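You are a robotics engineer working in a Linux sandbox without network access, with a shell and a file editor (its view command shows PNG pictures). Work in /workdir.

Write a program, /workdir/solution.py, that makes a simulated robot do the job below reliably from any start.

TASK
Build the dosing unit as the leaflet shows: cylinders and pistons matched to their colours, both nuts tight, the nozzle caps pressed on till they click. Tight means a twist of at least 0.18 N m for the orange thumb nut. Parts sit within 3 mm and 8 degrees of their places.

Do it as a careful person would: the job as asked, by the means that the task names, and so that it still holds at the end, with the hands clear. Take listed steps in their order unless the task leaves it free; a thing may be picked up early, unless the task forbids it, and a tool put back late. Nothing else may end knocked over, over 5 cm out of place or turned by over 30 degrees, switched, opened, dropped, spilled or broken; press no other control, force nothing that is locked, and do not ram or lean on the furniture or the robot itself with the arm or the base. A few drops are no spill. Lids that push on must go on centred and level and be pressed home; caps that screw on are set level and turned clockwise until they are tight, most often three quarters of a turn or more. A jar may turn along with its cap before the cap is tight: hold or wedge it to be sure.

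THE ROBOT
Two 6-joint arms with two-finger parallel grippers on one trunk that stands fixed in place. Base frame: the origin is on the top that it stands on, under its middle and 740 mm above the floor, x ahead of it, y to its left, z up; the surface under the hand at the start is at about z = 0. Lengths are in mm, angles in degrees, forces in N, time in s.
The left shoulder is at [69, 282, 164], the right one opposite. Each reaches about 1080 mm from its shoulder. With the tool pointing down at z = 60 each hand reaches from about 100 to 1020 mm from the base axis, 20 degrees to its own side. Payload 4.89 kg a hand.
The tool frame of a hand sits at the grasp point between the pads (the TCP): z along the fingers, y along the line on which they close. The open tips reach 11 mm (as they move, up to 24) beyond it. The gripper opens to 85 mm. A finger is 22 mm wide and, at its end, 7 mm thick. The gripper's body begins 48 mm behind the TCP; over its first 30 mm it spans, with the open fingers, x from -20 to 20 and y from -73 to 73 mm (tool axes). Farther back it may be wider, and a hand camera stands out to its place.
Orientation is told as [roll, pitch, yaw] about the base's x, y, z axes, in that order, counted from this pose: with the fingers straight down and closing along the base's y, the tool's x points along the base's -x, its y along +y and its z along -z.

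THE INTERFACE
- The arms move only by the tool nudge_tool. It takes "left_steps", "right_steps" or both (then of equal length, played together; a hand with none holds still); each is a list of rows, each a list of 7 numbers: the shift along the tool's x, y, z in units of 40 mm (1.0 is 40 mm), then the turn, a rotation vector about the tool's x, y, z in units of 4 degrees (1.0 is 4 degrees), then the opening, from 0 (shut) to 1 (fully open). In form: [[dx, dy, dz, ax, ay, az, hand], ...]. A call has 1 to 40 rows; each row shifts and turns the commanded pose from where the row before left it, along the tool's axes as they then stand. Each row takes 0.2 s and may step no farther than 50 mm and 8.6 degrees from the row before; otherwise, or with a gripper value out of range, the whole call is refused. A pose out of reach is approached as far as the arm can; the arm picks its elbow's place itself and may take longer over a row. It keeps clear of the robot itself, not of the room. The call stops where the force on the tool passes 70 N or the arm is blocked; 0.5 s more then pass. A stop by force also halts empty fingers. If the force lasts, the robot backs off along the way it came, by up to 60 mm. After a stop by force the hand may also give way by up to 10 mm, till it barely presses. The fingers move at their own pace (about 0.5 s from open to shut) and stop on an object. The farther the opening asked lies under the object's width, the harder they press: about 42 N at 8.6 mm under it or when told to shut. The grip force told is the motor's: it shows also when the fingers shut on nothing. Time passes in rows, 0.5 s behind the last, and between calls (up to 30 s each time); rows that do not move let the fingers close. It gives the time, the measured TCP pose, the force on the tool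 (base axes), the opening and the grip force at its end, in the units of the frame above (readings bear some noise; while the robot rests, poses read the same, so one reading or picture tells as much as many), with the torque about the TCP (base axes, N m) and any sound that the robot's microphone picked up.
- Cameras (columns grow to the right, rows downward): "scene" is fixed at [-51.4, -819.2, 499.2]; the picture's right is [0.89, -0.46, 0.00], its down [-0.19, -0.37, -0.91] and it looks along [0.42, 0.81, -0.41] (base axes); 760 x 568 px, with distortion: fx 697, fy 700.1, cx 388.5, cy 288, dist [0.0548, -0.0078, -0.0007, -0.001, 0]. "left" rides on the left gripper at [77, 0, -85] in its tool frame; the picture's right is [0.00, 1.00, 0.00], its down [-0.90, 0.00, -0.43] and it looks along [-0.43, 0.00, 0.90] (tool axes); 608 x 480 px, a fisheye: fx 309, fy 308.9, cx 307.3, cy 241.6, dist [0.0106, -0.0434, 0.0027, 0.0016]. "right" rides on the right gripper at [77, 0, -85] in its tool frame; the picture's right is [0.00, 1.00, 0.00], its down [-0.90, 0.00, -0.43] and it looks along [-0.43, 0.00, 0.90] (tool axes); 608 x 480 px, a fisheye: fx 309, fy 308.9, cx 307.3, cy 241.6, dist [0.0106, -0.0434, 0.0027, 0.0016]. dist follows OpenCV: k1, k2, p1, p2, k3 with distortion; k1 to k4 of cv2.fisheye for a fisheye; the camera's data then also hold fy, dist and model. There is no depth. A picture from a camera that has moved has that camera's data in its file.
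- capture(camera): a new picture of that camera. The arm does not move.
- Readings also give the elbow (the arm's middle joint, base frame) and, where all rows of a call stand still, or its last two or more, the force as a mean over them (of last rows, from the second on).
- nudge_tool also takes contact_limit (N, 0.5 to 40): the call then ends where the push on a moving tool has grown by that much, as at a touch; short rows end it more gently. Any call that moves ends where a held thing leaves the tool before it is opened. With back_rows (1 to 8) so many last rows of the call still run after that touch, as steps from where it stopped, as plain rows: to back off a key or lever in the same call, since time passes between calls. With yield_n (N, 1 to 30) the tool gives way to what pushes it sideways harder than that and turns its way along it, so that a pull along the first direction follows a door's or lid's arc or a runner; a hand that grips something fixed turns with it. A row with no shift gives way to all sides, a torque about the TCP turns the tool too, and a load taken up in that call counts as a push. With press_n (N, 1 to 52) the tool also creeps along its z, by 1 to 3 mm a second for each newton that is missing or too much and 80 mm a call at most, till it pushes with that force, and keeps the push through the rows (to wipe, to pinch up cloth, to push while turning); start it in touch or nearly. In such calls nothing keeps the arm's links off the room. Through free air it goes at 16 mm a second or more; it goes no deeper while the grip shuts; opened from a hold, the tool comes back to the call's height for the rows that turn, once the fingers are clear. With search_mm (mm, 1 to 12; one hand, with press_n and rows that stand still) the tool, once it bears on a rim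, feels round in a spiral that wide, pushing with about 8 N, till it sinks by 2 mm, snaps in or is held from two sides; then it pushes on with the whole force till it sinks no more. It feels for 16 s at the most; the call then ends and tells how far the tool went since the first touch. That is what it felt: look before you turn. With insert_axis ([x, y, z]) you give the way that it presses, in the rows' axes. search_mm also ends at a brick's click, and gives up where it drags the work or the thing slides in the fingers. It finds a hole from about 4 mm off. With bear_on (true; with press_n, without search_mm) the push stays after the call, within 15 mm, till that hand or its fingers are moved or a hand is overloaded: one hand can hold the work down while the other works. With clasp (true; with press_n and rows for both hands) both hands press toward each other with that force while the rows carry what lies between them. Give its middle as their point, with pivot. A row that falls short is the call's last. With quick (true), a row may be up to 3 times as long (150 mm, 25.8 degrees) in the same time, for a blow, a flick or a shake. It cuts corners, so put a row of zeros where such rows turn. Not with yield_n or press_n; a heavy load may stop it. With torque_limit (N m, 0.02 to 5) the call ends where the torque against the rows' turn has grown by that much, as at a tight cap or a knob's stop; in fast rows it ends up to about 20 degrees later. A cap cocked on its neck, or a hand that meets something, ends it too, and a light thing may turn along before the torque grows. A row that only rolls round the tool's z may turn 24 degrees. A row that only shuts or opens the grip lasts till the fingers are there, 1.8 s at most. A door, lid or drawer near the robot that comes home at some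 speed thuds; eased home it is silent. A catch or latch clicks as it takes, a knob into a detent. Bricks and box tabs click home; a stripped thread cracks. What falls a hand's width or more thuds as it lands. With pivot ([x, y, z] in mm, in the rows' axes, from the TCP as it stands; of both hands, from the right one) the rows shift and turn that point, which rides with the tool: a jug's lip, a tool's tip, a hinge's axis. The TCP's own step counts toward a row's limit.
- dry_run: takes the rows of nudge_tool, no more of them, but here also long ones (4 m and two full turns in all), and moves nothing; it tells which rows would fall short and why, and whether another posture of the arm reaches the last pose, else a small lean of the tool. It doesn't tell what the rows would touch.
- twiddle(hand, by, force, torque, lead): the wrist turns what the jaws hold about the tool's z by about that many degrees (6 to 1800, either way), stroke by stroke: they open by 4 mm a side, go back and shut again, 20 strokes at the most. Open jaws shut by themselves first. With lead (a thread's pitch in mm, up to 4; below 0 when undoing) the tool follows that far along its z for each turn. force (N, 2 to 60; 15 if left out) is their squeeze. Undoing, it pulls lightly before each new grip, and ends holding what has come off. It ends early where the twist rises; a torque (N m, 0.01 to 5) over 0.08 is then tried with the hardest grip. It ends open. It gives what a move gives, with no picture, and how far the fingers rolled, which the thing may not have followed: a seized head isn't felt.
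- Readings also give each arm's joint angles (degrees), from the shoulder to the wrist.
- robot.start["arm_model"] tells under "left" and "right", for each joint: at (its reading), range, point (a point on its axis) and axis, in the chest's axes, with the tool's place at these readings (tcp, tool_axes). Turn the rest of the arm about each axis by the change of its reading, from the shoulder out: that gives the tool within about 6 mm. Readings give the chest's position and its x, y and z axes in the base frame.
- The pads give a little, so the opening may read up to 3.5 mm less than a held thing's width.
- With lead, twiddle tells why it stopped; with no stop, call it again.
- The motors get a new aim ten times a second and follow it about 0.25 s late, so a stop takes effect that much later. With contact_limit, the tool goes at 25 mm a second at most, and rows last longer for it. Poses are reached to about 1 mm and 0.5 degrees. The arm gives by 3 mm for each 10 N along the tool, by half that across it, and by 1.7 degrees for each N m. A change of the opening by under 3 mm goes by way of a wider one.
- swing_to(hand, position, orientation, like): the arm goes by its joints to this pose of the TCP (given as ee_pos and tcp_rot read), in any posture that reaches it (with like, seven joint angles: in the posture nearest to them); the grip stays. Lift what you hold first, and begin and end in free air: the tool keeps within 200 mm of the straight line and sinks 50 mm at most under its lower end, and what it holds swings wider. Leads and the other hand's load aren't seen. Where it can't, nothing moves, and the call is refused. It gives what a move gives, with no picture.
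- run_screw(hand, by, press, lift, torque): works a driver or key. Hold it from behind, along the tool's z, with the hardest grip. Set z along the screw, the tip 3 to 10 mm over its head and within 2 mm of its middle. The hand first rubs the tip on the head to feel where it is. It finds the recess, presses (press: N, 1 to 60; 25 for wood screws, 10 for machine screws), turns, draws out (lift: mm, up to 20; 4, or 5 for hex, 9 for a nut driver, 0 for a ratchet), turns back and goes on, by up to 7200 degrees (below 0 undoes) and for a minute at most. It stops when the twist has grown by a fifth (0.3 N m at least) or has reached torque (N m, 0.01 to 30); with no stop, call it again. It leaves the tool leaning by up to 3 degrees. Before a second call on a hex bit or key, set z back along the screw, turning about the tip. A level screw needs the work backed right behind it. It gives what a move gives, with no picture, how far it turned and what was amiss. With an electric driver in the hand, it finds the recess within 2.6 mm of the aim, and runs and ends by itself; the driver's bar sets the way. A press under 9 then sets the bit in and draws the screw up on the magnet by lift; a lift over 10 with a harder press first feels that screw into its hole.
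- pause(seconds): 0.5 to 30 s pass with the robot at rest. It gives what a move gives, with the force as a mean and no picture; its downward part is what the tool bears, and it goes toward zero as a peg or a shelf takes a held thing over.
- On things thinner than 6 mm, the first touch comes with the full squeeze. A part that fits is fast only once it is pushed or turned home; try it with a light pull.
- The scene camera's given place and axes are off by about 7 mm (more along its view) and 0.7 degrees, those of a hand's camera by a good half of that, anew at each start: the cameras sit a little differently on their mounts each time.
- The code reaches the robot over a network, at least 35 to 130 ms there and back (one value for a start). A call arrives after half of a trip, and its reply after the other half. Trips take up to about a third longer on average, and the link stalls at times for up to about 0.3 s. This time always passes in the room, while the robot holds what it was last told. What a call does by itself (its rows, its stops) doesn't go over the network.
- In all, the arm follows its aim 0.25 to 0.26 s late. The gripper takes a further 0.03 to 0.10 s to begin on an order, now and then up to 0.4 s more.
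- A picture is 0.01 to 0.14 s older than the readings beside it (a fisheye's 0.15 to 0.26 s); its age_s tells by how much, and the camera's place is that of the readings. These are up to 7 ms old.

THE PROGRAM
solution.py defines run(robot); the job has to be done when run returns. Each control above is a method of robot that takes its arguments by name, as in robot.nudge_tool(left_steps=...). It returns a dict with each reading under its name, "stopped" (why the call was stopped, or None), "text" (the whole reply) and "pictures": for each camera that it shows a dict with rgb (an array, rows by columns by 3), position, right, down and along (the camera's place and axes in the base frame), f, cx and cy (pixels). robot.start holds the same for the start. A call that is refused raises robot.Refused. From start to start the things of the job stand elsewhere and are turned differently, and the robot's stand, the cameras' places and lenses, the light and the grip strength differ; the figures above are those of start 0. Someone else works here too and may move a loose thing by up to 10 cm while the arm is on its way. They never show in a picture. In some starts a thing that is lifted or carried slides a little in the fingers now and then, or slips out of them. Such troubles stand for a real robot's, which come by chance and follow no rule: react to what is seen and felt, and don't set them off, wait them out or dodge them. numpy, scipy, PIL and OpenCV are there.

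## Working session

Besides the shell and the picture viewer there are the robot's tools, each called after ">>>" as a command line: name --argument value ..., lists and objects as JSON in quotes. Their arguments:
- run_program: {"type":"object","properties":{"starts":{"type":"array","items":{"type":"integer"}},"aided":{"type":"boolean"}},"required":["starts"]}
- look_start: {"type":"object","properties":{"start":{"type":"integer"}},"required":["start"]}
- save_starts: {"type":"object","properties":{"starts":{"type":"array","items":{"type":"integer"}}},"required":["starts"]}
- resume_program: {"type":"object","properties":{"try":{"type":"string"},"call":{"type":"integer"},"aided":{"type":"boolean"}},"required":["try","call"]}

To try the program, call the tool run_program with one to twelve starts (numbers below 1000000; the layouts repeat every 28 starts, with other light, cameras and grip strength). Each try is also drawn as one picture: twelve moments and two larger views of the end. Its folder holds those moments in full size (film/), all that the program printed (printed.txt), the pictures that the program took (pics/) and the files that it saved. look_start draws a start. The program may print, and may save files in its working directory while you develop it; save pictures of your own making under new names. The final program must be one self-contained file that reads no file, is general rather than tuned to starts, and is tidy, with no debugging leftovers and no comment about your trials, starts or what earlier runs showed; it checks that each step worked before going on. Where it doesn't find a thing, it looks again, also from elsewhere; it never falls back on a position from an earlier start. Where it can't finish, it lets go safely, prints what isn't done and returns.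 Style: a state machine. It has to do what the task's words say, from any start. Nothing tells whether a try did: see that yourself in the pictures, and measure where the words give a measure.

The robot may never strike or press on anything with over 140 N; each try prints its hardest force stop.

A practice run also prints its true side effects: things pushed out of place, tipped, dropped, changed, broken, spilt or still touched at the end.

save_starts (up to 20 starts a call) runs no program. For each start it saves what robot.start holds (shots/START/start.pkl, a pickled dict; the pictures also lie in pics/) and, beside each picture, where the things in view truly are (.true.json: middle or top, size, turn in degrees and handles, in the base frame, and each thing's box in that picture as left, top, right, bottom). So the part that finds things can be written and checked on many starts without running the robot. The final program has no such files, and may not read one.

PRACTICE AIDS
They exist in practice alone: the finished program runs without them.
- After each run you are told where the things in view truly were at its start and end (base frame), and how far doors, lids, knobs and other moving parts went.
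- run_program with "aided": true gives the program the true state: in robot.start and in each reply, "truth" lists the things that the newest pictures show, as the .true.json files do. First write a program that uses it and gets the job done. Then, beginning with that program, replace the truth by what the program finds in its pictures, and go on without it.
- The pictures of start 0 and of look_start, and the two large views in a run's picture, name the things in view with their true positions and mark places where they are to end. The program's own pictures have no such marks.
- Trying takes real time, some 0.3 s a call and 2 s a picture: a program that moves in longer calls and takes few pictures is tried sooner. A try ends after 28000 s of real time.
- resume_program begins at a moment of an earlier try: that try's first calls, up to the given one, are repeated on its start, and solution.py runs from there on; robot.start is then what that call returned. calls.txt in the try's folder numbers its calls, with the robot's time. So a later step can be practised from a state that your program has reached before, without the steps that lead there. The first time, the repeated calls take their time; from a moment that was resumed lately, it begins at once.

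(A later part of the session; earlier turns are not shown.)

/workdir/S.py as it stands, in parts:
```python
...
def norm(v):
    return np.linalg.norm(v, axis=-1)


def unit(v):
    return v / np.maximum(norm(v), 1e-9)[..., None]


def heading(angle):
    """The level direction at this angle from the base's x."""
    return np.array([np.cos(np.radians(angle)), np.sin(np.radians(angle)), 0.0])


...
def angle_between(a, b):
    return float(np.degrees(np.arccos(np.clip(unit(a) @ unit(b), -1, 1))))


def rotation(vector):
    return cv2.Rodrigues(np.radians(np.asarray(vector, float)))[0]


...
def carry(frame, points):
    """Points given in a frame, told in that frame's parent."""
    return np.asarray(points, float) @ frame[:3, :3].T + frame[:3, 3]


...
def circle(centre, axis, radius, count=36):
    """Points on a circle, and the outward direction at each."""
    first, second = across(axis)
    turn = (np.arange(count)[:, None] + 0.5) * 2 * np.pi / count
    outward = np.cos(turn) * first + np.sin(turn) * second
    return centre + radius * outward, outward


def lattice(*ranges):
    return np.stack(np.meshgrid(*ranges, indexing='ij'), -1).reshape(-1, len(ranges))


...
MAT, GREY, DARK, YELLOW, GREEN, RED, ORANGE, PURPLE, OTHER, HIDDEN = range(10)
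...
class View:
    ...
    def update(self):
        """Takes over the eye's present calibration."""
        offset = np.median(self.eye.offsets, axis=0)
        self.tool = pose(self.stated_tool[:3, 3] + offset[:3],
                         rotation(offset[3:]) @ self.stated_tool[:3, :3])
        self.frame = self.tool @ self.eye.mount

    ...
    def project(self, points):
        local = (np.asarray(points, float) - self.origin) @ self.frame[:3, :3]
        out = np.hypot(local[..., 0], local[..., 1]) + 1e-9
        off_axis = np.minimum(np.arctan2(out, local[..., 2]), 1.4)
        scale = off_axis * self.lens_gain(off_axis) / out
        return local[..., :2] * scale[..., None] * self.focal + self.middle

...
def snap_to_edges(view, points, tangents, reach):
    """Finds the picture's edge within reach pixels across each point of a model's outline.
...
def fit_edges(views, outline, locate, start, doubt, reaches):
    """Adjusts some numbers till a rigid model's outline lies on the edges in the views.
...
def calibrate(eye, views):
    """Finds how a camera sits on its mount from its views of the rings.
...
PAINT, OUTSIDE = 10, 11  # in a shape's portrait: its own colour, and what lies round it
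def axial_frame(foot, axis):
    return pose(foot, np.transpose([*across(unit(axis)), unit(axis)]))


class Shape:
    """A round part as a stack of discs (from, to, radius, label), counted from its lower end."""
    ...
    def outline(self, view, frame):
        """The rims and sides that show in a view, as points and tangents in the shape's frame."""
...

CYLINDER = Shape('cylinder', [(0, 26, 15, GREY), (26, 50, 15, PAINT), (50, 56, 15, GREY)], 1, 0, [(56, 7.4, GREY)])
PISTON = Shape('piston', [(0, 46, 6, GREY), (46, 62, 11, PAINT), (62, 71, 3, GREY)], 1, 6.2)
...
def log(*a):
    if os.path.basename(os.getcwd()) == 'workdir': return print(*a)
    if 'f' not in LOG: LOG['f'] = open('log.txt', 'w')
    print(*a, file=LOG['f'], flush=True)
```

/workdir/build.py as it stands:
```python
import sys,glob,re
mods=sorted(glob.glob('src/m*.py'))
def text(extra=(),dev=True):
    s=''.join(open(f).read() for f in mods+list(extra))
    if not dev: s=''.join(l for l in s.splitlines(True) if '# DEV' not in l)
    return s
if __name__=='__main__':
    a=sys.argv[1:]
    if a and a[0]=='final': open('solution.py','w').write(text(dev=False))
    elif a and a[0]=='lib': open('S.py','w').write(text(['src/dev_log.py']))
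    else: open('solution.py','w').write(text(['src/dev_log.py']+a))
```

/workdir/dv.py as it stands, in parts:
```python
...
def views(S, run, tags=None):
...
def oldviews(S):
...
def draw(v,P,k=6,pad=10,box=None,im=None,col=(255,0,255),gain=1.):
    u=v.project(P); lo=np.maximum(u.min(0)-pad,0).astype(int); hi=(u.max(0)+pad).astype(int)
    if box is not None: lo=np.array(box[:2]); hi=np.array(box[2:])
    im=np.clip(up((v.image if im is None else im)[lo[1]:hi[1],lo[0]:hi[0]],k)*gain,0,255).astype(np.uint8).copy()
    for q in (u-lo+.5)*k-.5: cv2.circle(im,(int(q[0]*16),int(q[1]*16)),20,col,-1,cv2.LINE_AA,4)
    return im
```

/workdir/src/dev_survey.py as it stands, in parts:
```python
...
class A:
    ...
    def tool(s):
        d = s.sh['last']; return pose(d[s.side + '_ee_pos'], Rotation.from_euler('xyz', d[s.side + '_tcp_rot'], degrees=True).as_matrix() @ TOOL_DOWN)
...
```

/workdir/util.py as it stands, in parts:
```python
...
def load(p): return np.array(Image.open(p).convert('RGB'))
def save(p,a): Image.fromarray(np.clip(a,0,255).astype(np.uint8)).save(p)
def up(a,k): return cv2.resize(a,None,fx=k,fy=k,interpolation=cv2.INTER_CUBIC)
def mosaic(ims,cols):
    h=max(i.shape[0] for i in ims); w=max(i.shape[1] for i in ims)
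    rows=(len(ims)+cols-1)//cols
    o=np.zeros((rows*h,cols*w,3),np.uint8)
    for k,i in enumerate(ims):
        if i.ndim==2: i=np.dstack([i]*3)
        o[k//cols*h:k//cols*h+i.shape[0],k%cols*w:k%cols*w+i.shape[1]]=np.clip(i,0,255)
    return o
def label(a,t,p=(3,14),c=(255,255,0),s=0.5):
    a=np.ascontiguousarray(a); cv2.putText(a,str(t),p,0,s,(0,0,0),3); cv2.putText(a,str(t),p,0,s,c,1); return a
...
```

View /workdir/v/a.png

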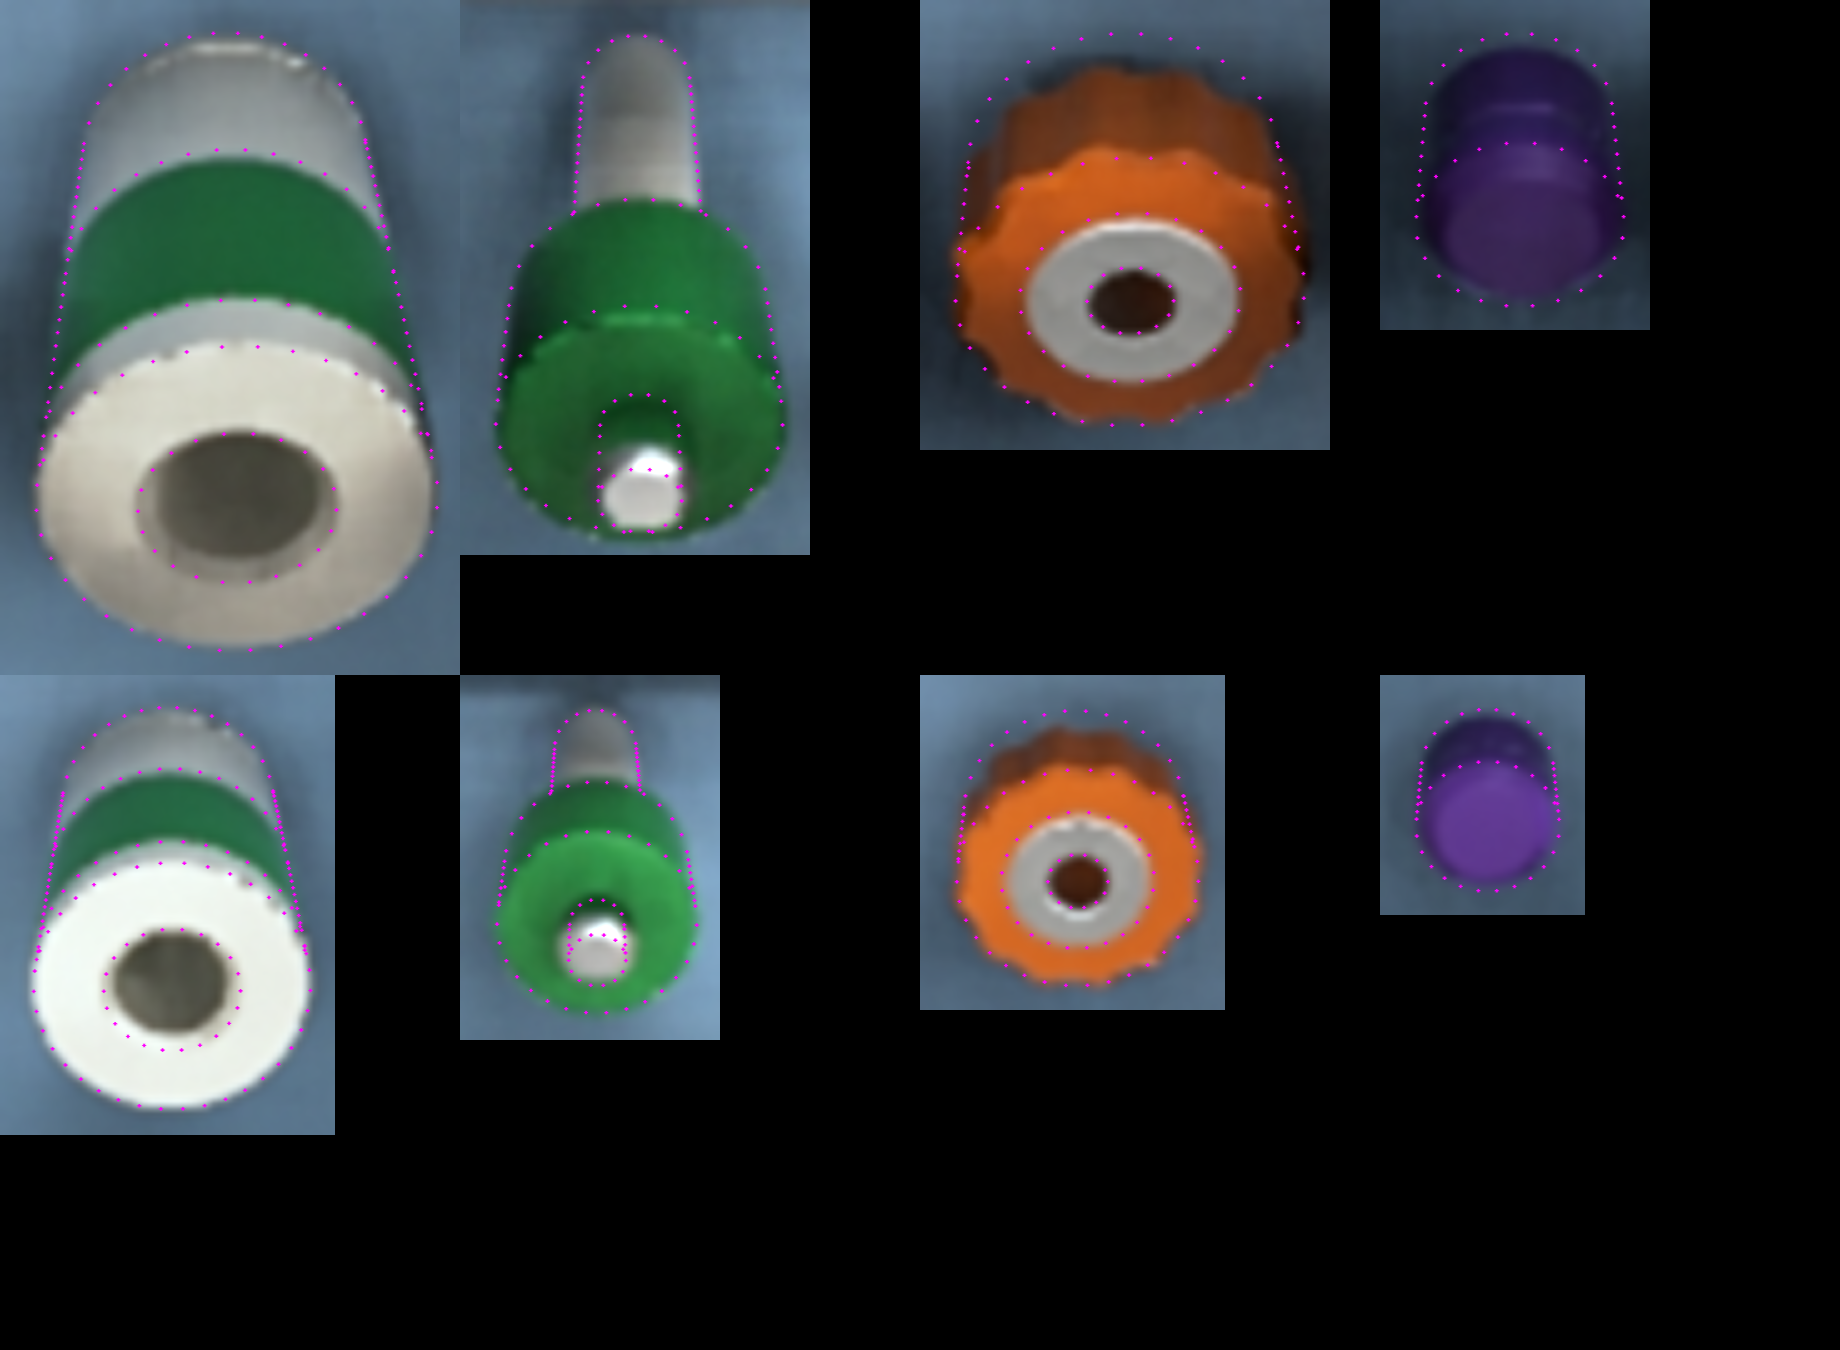

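```bash
cd /workdir && cat > t_d.py <<'EOF'
import S,sys
from S import *
from dv import *
S.print=lambda *a:None
get=oldviews(S)
inst={k:[] for k in ('cylinder','piston','nut','cap','nozzle')}
KN={'pump cylinder':'cylinder','piston':'piston','thumb nut':'nut','cap':'cap','filling nozzle':'nozzle'}
for sh,names,run in [('cylinder',['cyl%s_h','cyl%s_p'],'009'),('piston',['pis%s_h','pis%s_p'],'009')]:
    for c in 'ygr':
        V=[get(n%c,run) for n in names]; inst[sh].append((V,V[1].tool[:3,3]*[1,1,0],None))
for sh,names,run in [('nut',['nut1_h','nut1_p'],'010'),('nut',['nut2_h','nut2_p'],'010'),('cap',['cap_h','cap_p'],'011')]:
    V=[get(n,run) for n in names]; inst[sh].append((V,V[1].tool[:3,3]*[1,1,0],None))
for run in sorted(glob.glob('runs/012*')):
    V=views(S,run[5:])
    for side in ('left','right'):
        W=[v for v in V if v.side==side]; calibrate(W[0].eye,W)
    for v in V: v.update()
    T={(t['name'],tuple(t['centre'])):t for v in V for t in v.meta['truth']}
    for t in T.values():
        k=[b for a,b in KN.items() if t['name'].endswith(a) and (b!='nut' or 'orange' in t['name']) and (b!='cap' or 'purple' in t['name'])]
        if not k or t['tilt'] not in (0,90): continue
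        c=np.array(t['centre']); W=[v for v in V if norm(v.origin-c)<330 and 30<v.project(c)[1]<260 and norm(v.project(c)-v.middle)<270]
        if len(W)>=3: inst[k[0]].append((W,c*[1,1,0],t['yaw']+90 if t['tilt'] else None))
import pickle
def fit(name,mk,th,doubt):
    th=np.array(th,float); th0=th.copy(); I=inst[name]; xy=np.array([[*i[1][:2],i[2] or 0] for i in I])
    Shape.portrait=lambda s,a:([0],[0])
    def fr(i,n): return axial_frame([*n[:2],0],Z) if i[2] is None else axial_frame(np.r_[n[:2],8]+29.5*heading(n[2]),-heading(n[2]))
    for it in range(4):
        sh=mk(th); E=[]
        for j,i in enumerate(I):
            for v in i[0]:
                f=fr(i,xy[j]); P,Tn=sh.outline(v,f); J=[]
                for k in range(len(th)):
                    t2=th.copy(); t2[k]+=1e-4; P2,_=mk(t2).outline(v,f); J.append((P2-P)/1e-4 if P2.shape==P.shape and np.abs(P2-P).max()<1e-2 else None)
                if any(a is None for a in J): continue
                W=carry(f,P); e,n,w=snap_to_edges(v,W,Tn@f[:3,:3].T,2 if it<2 else 1.2); u=v.project(W)
                A=np.zeros((len(P),len(th)+3*len(I)))
                for k in range(len(th)): A[:,k]=((v.project(carry(f,P+J[k]*.01))-u)*n).sum(1)/.01
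                for k in range(3): d=np.zeros(3); d[k]=.01; A[:,len(th)+3*j+k]=((v.project(carry(fr(i,xy[j]+d),P))-u)*n).sum(1)/.01
                E.append((A,((e-u)*n).sum(1),w))
        A,b,w=(np.concatenate(a) for a in zip(*E)); x=np.zeros(A.shape[1])
        pw=np.r_[1/np.array(doubt),np.full(3*len(I),2.)]; pm=np.r_[th0-th,(np.array([[*i[1][:2],i[2] or 0] for i in I])-xy).ravel()]
        for _ in range(8):
            ww=w/(1+((A@x-b)/.4)**2); x=np.linalg.solve(A.T@(A*ww[:,None])+np.diag(pw**2),A.T@(b*ww)+pw**2*pm)
        th+=x[:len(th)]; xy+=x[len(th):].reshape(-1,3)
    print(name,len(I),len(E),th,np.median(np.abs(A@x-b)),np.std(xy-[[*i[1][:2],i[2] or 0] for i in I],0))
fit('cylinder',lambda t:Shape('',[(t[5],t[0],t[3],1),(t[0],t[1],t[3],1),(t[1],t[2],t[3],1)],1,0,[(t[2],t[4],1)]),[26.1,50.2,55.9,14.9,7.2,.3],[2]*6)
fit('piston',lambda t:Shape('',[(t[6],t[0],t[3],1),(t[0],t[1],t[4],1),(t[1],t[2],t[5],1)],1,0),[46.1,61.2,70.4,6.1,10.9,3.2,.3],[2]*7)
fit('nut',lambda t:Shape('',[(0,t[0],8.2,1),(t[0],t[1],t[2],1)],1,0,[(t[1],t[3],1),(t[1],t[4],1)]),[5.1,17.8,13.3,8.2,3.2],[2]*5)
fit('cap',lambda t:Shape('',[(t[0],t[1],t[2],1)],0,0),[.4,15.6,7.6],[2]*3)
fit('nozzle',lambda t:Shape('',[(t[6],t[0],t[3],1),(t[0],t[1],t[4],1),(t[1],t[2],t[5],1)],1,0),[34.1,50.2,58.8,2.1,7.9,3.9,.1],[2]*7)
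EOF
python3 t_d.py
```

```text
cylinder 11 55 [28.48 50.03 55.85 14.93  6.24  1.84] 0.33164749188821885 [0.21 0.4  0.  ]
piston 9 40 [47.09 64.18 70.25  5.92 10.85  3.62  2.  ] 0.3420699464765982 [0.5  0.14 0.  ]
nut 5 16 [ 5.63 17.77 13.24  8.09  3.14] 0.2982083684878394 [0.15 0.31 0.  ]
cap 5 22 [ 0.91 14.74  7.79] 0.2380940871072783 [0.59 0.26 0.  ]
nozzle 6 34 [33.98 49.72 58.01  0.89  7.91  3.92  0.27] 0.41617234992599117 [0.44 0.09 0.36]
```

```bash
cd /workdir && python3 - <<'EOF'
s=open('src/m3_shapes.py').read()
i=s.index('CYLINDER = ')
s=s[:i]+"""CYLINDER = Shape('cylinder', [(0, 1.5, 13.5, GREY), (1.5, 28.3, 14.9, GREY), (28.3, 50, 14.9, PAINT),
                              (50, 55.8, 14.9, GREY)], 2, 0, [(55.8, 6.5, GREY)])
PISTON = Shape('piston', [(0, 1.5, 4.5, GREY), (1.5, 47, 5.9, GREY), (47, 63, 10.9, PAINT), (63, 70.5, 3.5, GREY)],
               2, 6.2)
NUT = Shape('nut', [(0, 5.6, 8, GREY), (5.6, 17.8, 13.3, PAINT)], 1, 0, [(17.8, 8.1, GREY), (17.8, 3.1, GREY)])
NOZZLE = Shape('nozzle', [(0, 34, 2, GREY), (34, 50, 7.9, GREY), (50, 59, 3.9, GREY)], 1, 0)
CAP = Shape('cap', [(0, 0.8, 7, PAINT), (0.8, 14.8, 7.8, PAINT), (14.8, 16, 6.4, PAINT)], 1, 0, [(0, 4, DARK)])
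"""
open('src/m3_shapes.py','w').write(s)
EOF
python3 build.py lib; cat > t_s.py <<'EOF'
import S
from S import *
from dv import *
S.print=lambda *a:None
get=oldviews(S); ims=[]
for sh,names,run,ax in [(PISTON,['pisg_h','pisg_p'],'009',Z),(PISTON,['pisy_h','pisy_p'],'009',Z),(PISTON,['pisr_h','pisr_p'],'009',Z)]:
    V=[get(n,run) for n in names]; xy=V[1].tool[:3,3]*[1,1,0]
    loc=lambda n: axial_frame([*n,0],ax)
    n,share=fit_edges(V,sh.outline,loc,xy[:2],[5,5],(4,2,1.5)); print(sh.name,n,share,[fit_edges([v],sh.outline,loc,n,[5,5],(2,1.5)) for v in V])
    for v in V[1:]: ims.append(draw(v,carry(loc(n),sh.outline(v,loc(n))[0]),5,6,gain=1.3))
for n,run in [('pis_s','009'),('pis_o','009'),('nut1_w0','010'),('cap_t','011'),('cap_d','011'),('n45_o','011'),('n45_o3','011')]:
    v=get(n,run); print(n,v.side,v.origin); ims.append(label(up(v.image[100:400,160:450],1.8).clip(0,255).astype(np.uint8),n))
save('v/a.png',mosaic(ims,4))
EOF
python3 t_s.py
```

```text
piston [ 460.51 -322.5 ] 0.7479338842975206 [(array([ 460.38, -322.52]), 0.8448275862068966), (array([ 460.59, -322.49]), 0.7222222222222222)]
piston [319.5  -95.97] 0.8057851239669421 [(array([319.46, -95.99]), 0.896551724137931), (array([319.53, -95.98]), 0.7222222222222222)]
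piston [ 464.78 -207.87] 0.6557377049180327 [(array([ 464.63, -208.05]), 0.788135593220339), (array([ 464.92, -207.81]), 0.6190476190476191)]
pis_s right [ 353.97 -111.84  244.92]
pis_o left [420.12 104.81 199.6 ]
nut1_w0 left [500.47  -7.24 208.84]
cap_t right [285.36 -56.66 205.1 ]
cap_d right [285.17 -57.27 230.82]
n45_o right [ 330.29 -265.41  163.65]
n45_o3 right [ 330.38 -265.42  163.72]
```

View /workdir/v/a.png

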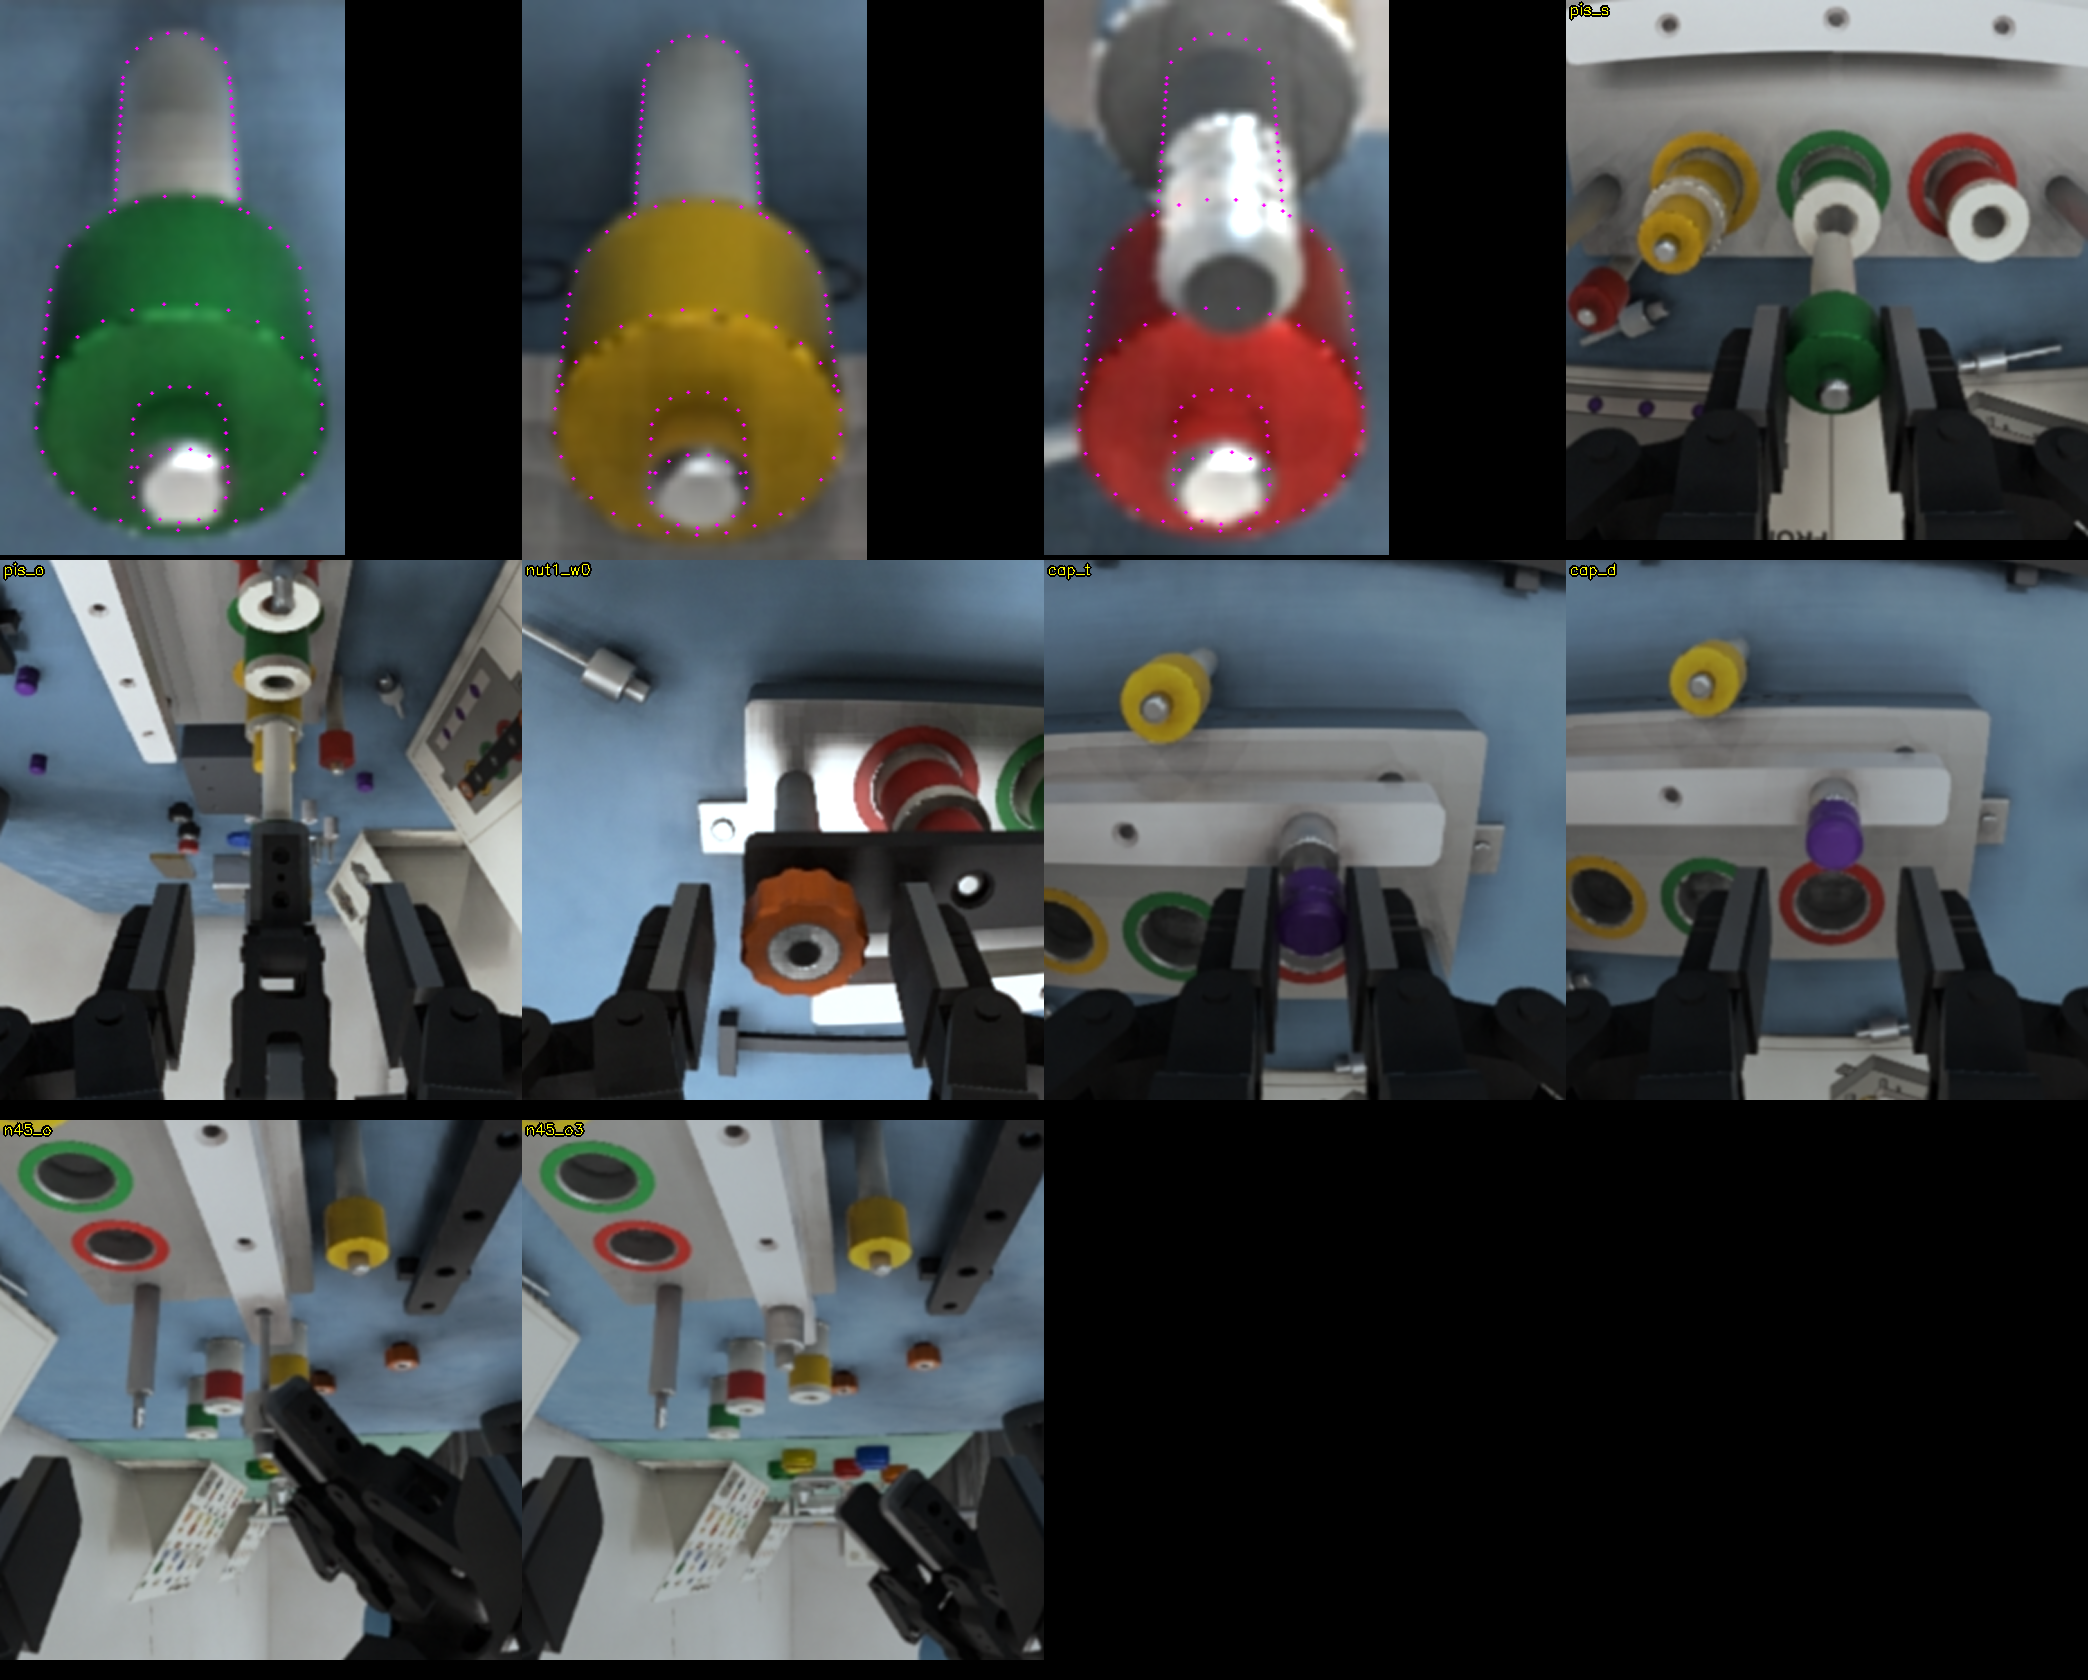

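```bash
cd /workdir && python3 - <<'EOF'
s=open('src/m3_shapes.py').read()
s=s.replace("(47, 63, 10.9, PAINT), (63, 70.5, 3.5, GREY)]","(47, 64.2, 10.9, PAINT), (64.2, 70.3, 3.5, GREY)]")
open('src/m3_shapes.py','w').write(s)
EOF
python3 build.py lib; cat >> dv.py <<'EOF'
KN={'pump cylinder':'CYLINDER','piston':'PISTON','orange thumb nut':'NUT','purple nozzle cap':'CAP','filling nozzle':'NOZZLE'}
def survey(S,run):
    V=views(S,run); pr=getattr(S,'print',print); S.print=lambda *a:None; U={}
    for side in ('left','right'):
        W=[v for v in V if v.side==side and v.meta['tag'] in ('survey','ring')]; U[side]=S.calibrate(W[0].eye,W)
    S.print=pr
    for v in V: v.update()
    return V,U
def truth(S,V):
    T={(t['name'],tuple(t['centre'])):t for v in V for t in v.meta['truth']}; out=[]
    for t in T.values():
        k=[b for a,b in KN.items() if t['name'].endswith(a)]
        if not k: continue
        sh=getattr(S,k[0]); col=getattr(S,t['name'].split()[0].upper(),S.GREY)
        ax=S.rotation(S.Z*t['yaw'])@S.rotation(S.X*t['tilt'])@S.Z
        out.append((sh,col,np.array(t['centre'])-ax*sh.length/2,ax))
    return out
EOF
cat > t_h.py <<'EOF'
import S
from S import *
from dv import *
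D={}
for run in sorted(glob.glob('runs/012*')):
    V,U=survey(S,run[5:]); T=truth(S,V)
    for v in V:
        hsv=cv2.cvtColor(v.image,cv2.COLOR_RGB2HSV)
        def add(k,P):
            u=np.rint(v.project(P)).astype(int); ok=(u[:,1]>2)&(u[:,1]<270)&(norm(u-v.middle)<290)&(u[:,0]>2)&(u[:,0]<605)
            h=hsv[u[ok,1],u[ok,0]]; D.setdefault(k,[]).append(h); D.setdefault((k,run[-4:],v.side),[]).append(h)
        for sh,col,foot,ax in T:
            if sh is not NOZZLE and ax[2]<.9 or 0.1<ax[2]<.99: continue
            key=foot+ax*sh.key_height; w=unit(v.origin-key); k=int(round(angle_between(w,ax)/10)); t=unit(w-ax*(w@ax)); P,L=sh.portraits[0][k],sh.portraits[1][k]
            W=key+P@np.array([t,np.cross(ax,t),ax])
            add((sh.name,col),W[L==PAINT]); add((sh.name,'grey'),W[L==GREY]); add('out',W[L==OUTSIDE])
        f=U[v.side][0]
        for c,s in U[v.side][1].items(): add(('ring',c),carry(f,circle(np.array([0,54*s,28.]),Z,20.3)[0]))
        add('plate',carry(f,lattice(np.arange(-40,-25,5.),np.arange(-80,80,10.),[28])))
        add('rail',carry(f,lattice([-72,-64],[-80,-30,30,80],[66])))
        add('rack',carry(f,lattice([-30,-20],np.arange(-290,-190,10.),[28])))
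for k,h in D.items():
    h=np.concatenate(h)
    if len(h)==0 or (len(k)==3 and k!='out' and k[0] not in('rail',)): continue
    hh=h[:,0].copy()
    if np.mean((hh>330)|(hh<30))>.5: hh[hh>180]-=360
    q=[3,10,50,90,97]; print(k,len(h),np.percentile(hh,q).round(),np.percentile(h[:,1],q),np.percentile(h[:,2],q).round())
EOF
python3 t_h.py
```

```text
('cylinder', 5) 1235 [-78. -21.  -2.   3.   8.] [0.11 0.17 0.51 0.71 0.76] [ 60.  68.  92. 127. 147.]
('cylinder', 'grey') 8230 [ 19.  30.  90. 206. 225.] [0.01 0.02 0.07 0.21 0.32] [ 59.  74. 140. 219. 255.]
out 33016 [ 37. 194. 209. 218. 241.] [0.02 0.07 0.29 0.35 0.37] [ 54.  71. 116. 158. 186.]
('piston', 5) 1702 [-28.  -8.   1.   3.   4.] [0.24 0.39 0.66 0.75 0.78] [ 67.  88. 130. 171. 189.]
('piston', 'grey') 5469 [  3.  29. 138. 207. 353.] [0.02 0.03 0.13 0.4  0.59] [ 66.  79. 115. 168. 205.]
('nozzle', 'grey') 10726 [ 26.  49. 204. 210. 214.] [0.01 0.02 0.09 0.22 0.31] [ 60.  77. 117. 182. 210.]
('cylinder', 4) 1316 [ 46.  92. 144. 171. 187.] [0.05 0.14 0.4  0.64 0.67] [ 44.  52.  71. 114. 201.]
('piston', 4) 1914 [107. 118. 135. 152. 170.] [0.24 0.35 0.53 0.65 0.67] [ 60.  66. 101. 136. 158.]
('cylinder', 3) 1114 [ 37.  39.  46.  61. 138.] [0.05 0.12 0.54 0.79 0.84] [ 69.  80. 111. 151. 173.]
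('piston', 3) 1698 [37. 39. 46. 50. 54.] [0.26 0.44 0.72 0.84 0.87] [ 96. 106. 155. 201. 237.]
('cap', 7) 11406 [228. 243. 261. 268. 285.] [0.29 0.39 0.53 0.61 0.63] [ 43.  58. 114. 159. 173.]
('nut', 6) 5534 [11. 16. 21. 25. 27.] [0.21 0.35 0.63 0.79 0.82] [ 58.  78. 159. 205. 239.]
('nut', 'grey') 2172 [-91.  12.  23.  34.  68.] [0.01 0.03 0.19 0.45 0.55] [ 49.  73. 158. 206. 247.]
('ring', 3) 3806 [37. 40. 49. 52. 54.] [0.39 0.56 0.74 0.84 0.88] [141. 159. 190. 220. 255.]
('ring', 4) 4090 [110. 117. 132. 134. 134.] [0.33 0.41 0.54 0.62 0.63] [ 90.  98. 119. 146. 165.]
('ring', 5) 3758 [0. 2. 2. 4. 6.] [0.31 0.51 0.68 0.76 0.8 ] [108. 132. 163. 200. 230.]
plate 5136 [ 17.  25. 115. 220. 282.] [0.   0.01 0.02 0.2  0.24] [108. 122. 183. 230. 255.]
rail 736 [ 20.  25. 155. 215. 224.] [0.01 0.01 0.03 0.16 0.19] [179. 189. 208. 250. 276.]
('rail', '2802', 'left') 60 [  8.  25. 176. 188. 206.] [0.01 0.01 0.02 0.05 0.05] [171. 185. 194. 200. 204.]
rack 1293 [ 19.  22. 216. 221. 224.] [0.06 0.07 0.09 0.16 0.18] [ 56.  62.  79. 101. 108.]
('rail', '2802', 'right') 55 [ 34.  45.  85. 111. 118.] [0.01 0.01 0.02 0.03 0.04] [189. 189. 213. 222. 229.]
('rail', '2805', 'left') 62 [ 11.  14. 209. 214. 218.] [0.   0.01 0.02 0.02 0.03] [191. 191. 209. 216. 216.]
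('rail', '2805', 'right') 70 [22. 23. 30. 36. 42.] [0.02 0.02 0.03 0.03 0.04] [180. 192. 203. 219. 223.]
('rail', '2808', 'left') 60 [216. 218. 221. 243. 255.] [0.02 0.02 0.05 0.07 0.07] [181. 184. 195. 214. 220.]
('rail', '2808', 'right') 51 [ 54. 200. 206. 211. 224.] [0.   0.01 0.04 0.04 0.05] [195. 201. 214. 229. 238.]
('rail', '2813', 'left') 55 [ 24.  49. 170. 180. 185.] [0.01 0.01 0.02 0.04 0.06] [179. 183. 205. 233. 240.]
('rail', '2813', 'right') 74 [ 36.  83. 150. 158. 161.] [0.01 0.01 0.03 0.03 0.03] [165. 188. 202. 229. 233.]
('rail', '2825', 'left') 67 [ 20.  26. 191. 207. 225.] [0.   0.01 0.01 0.02 0.03] [181. 187. 206. 212. 213.]
('rail', '2825', 'right') 60 [ 35. 186. 195. 199. 201.] [0.01 0.03 0.04 0.08 0.08] [176. 184. 197. 224. 228.]
('rail', '2827', 'left') 50 [23. 23. 24. 25. 54.] [0.08 0.15 0.16 0.24 0.26] [220. 221. 273. 372. 377.]
('rail', '2827', 'right') 72 [24. 25. 26. 60. 61.] [0.05 0.07 0.17 0.21 0.26] [204. 232. 252. 273. 276.]
```

```bash
cd /workdir && cat > t_h2.py <<'EOF'
import S
from S import *
from dv import *
for run in ['012_start2827','012_start2808']:
    V=views(S,run)
    for v in V[:5]+V[10:20]:
        r,g,b=v.rgb[:280:2,40:570:2].reshape(-1,3).T.astype(float)+1
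        k=np.log(b/r); ok=(g>45)&(g<250)&(np.abs(np.log(g*g/r/b))<.2)
        h,e=np.histogram(k[ok],np.arange(-.5,.9,.05))
        print(v.side[0],''.join(' .:-=+*#@'[min(8,int(np.sqrt(x/150)))] for x in h),'mat G',np.median(g[ok&(k>.25)]),'wh G',np.median(g[ok&(k<.1)&(g>110)]))
EOF
python3 t_h2.py; python3 - <<'EOF'
import pickle,numpy as np
for i in list(range(0,29,2))+[33,41,61,69,1005]:
    d=pickle.load(open(f'/workdir/shots/{i}/start.pkl','rb')); o=''
    for s in ('left','right'):
        r,g,b=d['pictures'][s]['rgb'][:280:2,40:570:2].reshape(-1,3).T.astype(float)+1
        k=np.log(b/r); ok=(g>45)&(g<250)&(np.abs(np.log(g*g/r/b))<.2); h,e=np.histogram(k[ok],np.arange(-.5,.9,.05))
        o+='|'+''.join(' .:-=+*#@'[min(8,int(np.sqrt(x/150)))] for x in h)
    print('%4d'%i,o)
EOF
```

```text
l    .:::..  .+@:  .          mat G 106.0 wh G 142.0
l  .:.::.    .*@:             mat G 106.0 wh G 152.0
l   .:-+:....:#@:             mat G nan wh G 185.0
l     -::....:*@:             mat G 69.0 wh G 138.0
l     .-:-....#@:             mat G 53.0 wh G 173.0
r   .:=:-:..:=@@.             mat G 108.0 wh G 161.0
r  .:==+=:..:-##.             mat G 63.0 wh G 182.0
r  .:=+--:..:-#*              mat G 65.0 wh G 187.0
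r    .=:-....=@@              mat G 61.0 wh G 145.0
r   .:=-+::..=@+              mat G nan wh G 171.0
r ..-++=-:...-#=              mat G 49.0 wh G 180.0
r  .-+++=:. .-#-              mat G nan wh G 186.0
r   .:*-+...:=#*              mat G nan wh G 155.0
r ..=*=-=:. .-#-              mat G nan wh G 153.0
r  .:=+=-.....#@              mat G nan wh G 155.0
l        :--...::-#@.         mat G 163.0 wh G 185.0
l       .-+=....:=##.         mat G 170.0 wh G 207.0
l       .=#+-...:=**:         mat G 147.0 wh G 210.0
l        :==:...:=#@-         mat G 146.0 wh G 184.0
l        :+=::...=#@:         mat G 146.0 wh G 200.0
r     .:=--....-+@+ .         mat G 119.0 wh G 166.0
r     :-*+=....:+@=           mat G 124.0 wh G 181.0
r     :-+*=...:-=*+           mat G 113.0 wh G 197.0
r      .:=-:..:-*@+           mat G 120.0 wh G 182.0
r     .:-+--.::=+@-           mat G 116.0 wh G 191.0
r     .-+#-....-**:           mat G 119.0 wh G 189.0
r     .-+#=.. .:+*:           mat G 108.0 wh G 181.0
r     ..=*::...-*#=           mat G 127.0 wh G 178.0
r     .=*++....:+#.           mat G 129.0 wh G 193.0
r    ..:++-.....=@=           mat G 114.0 wh G 159.0
   0 |   .::=.. . .-@@.          |     .-+#-=....-+#.        
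   2 |      :::..:. .-@#:        |      .-*=:....-*#=  ..    
   4 |   ::.:.     -@#           |    .:-=-:...:+@*          
   6 |    .::-:.    :@#.         |   .-++-=:...-#*.          
   8 |        :+---    :*@-      |       :=@=:.   .-=*-      
  10 |      ::+--   ..*@+        |      .:**--....-*#.       
  12 |    ::=-.   .:#@:          |     :=+==:...:+@=         
  14 |     :....   ..@@          |     .:---:...-#@:    .    
  16 |   -::=:. ...+@=           |   .:=+==:..:+#+           
  18 |      ::-=+    .-@#.       |      :=#=-....-*#:        
  20 |      :-+:.   .:#@-        |      :=#--....:=@-        
  22 |      .:-:.. ..:#@=        |      :-*=-...:=*#.        
  24 |     .:-+:..:***+:         |     :-=*+...-+=*:         
  26 |       .:*::.   .=@#.      |      .-#=::....=#+        
  28 |      ::=:.   .:*@=        |          .:#+:-....=#*.   
  33 |       .:=-..  ..+@#.      |       .=+=::...-*@=       
  41 |    :-:-+.  .:*#=          |     .:-+=:...+*#:         
  61 |   :-::--    -##.          |   .:--++:...-+@.          
  69 |    .-:-=-    .+@-         |     .:+#--....-**.        
1005 |      ::+:.    .*@+        |     .-+*-:....-+#.        
numpy/_core/fromnumeric.py:3860: RuntimeWarning: Mean of empty slice.
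  return _methods._mean(a, axis=axis, dtype=dtype,
numpy/_core/_methods.py:144: RuntimeWarning: invalid value encountered in scalar divide
  ret = ret.dtype.type(ret / rcount)
```

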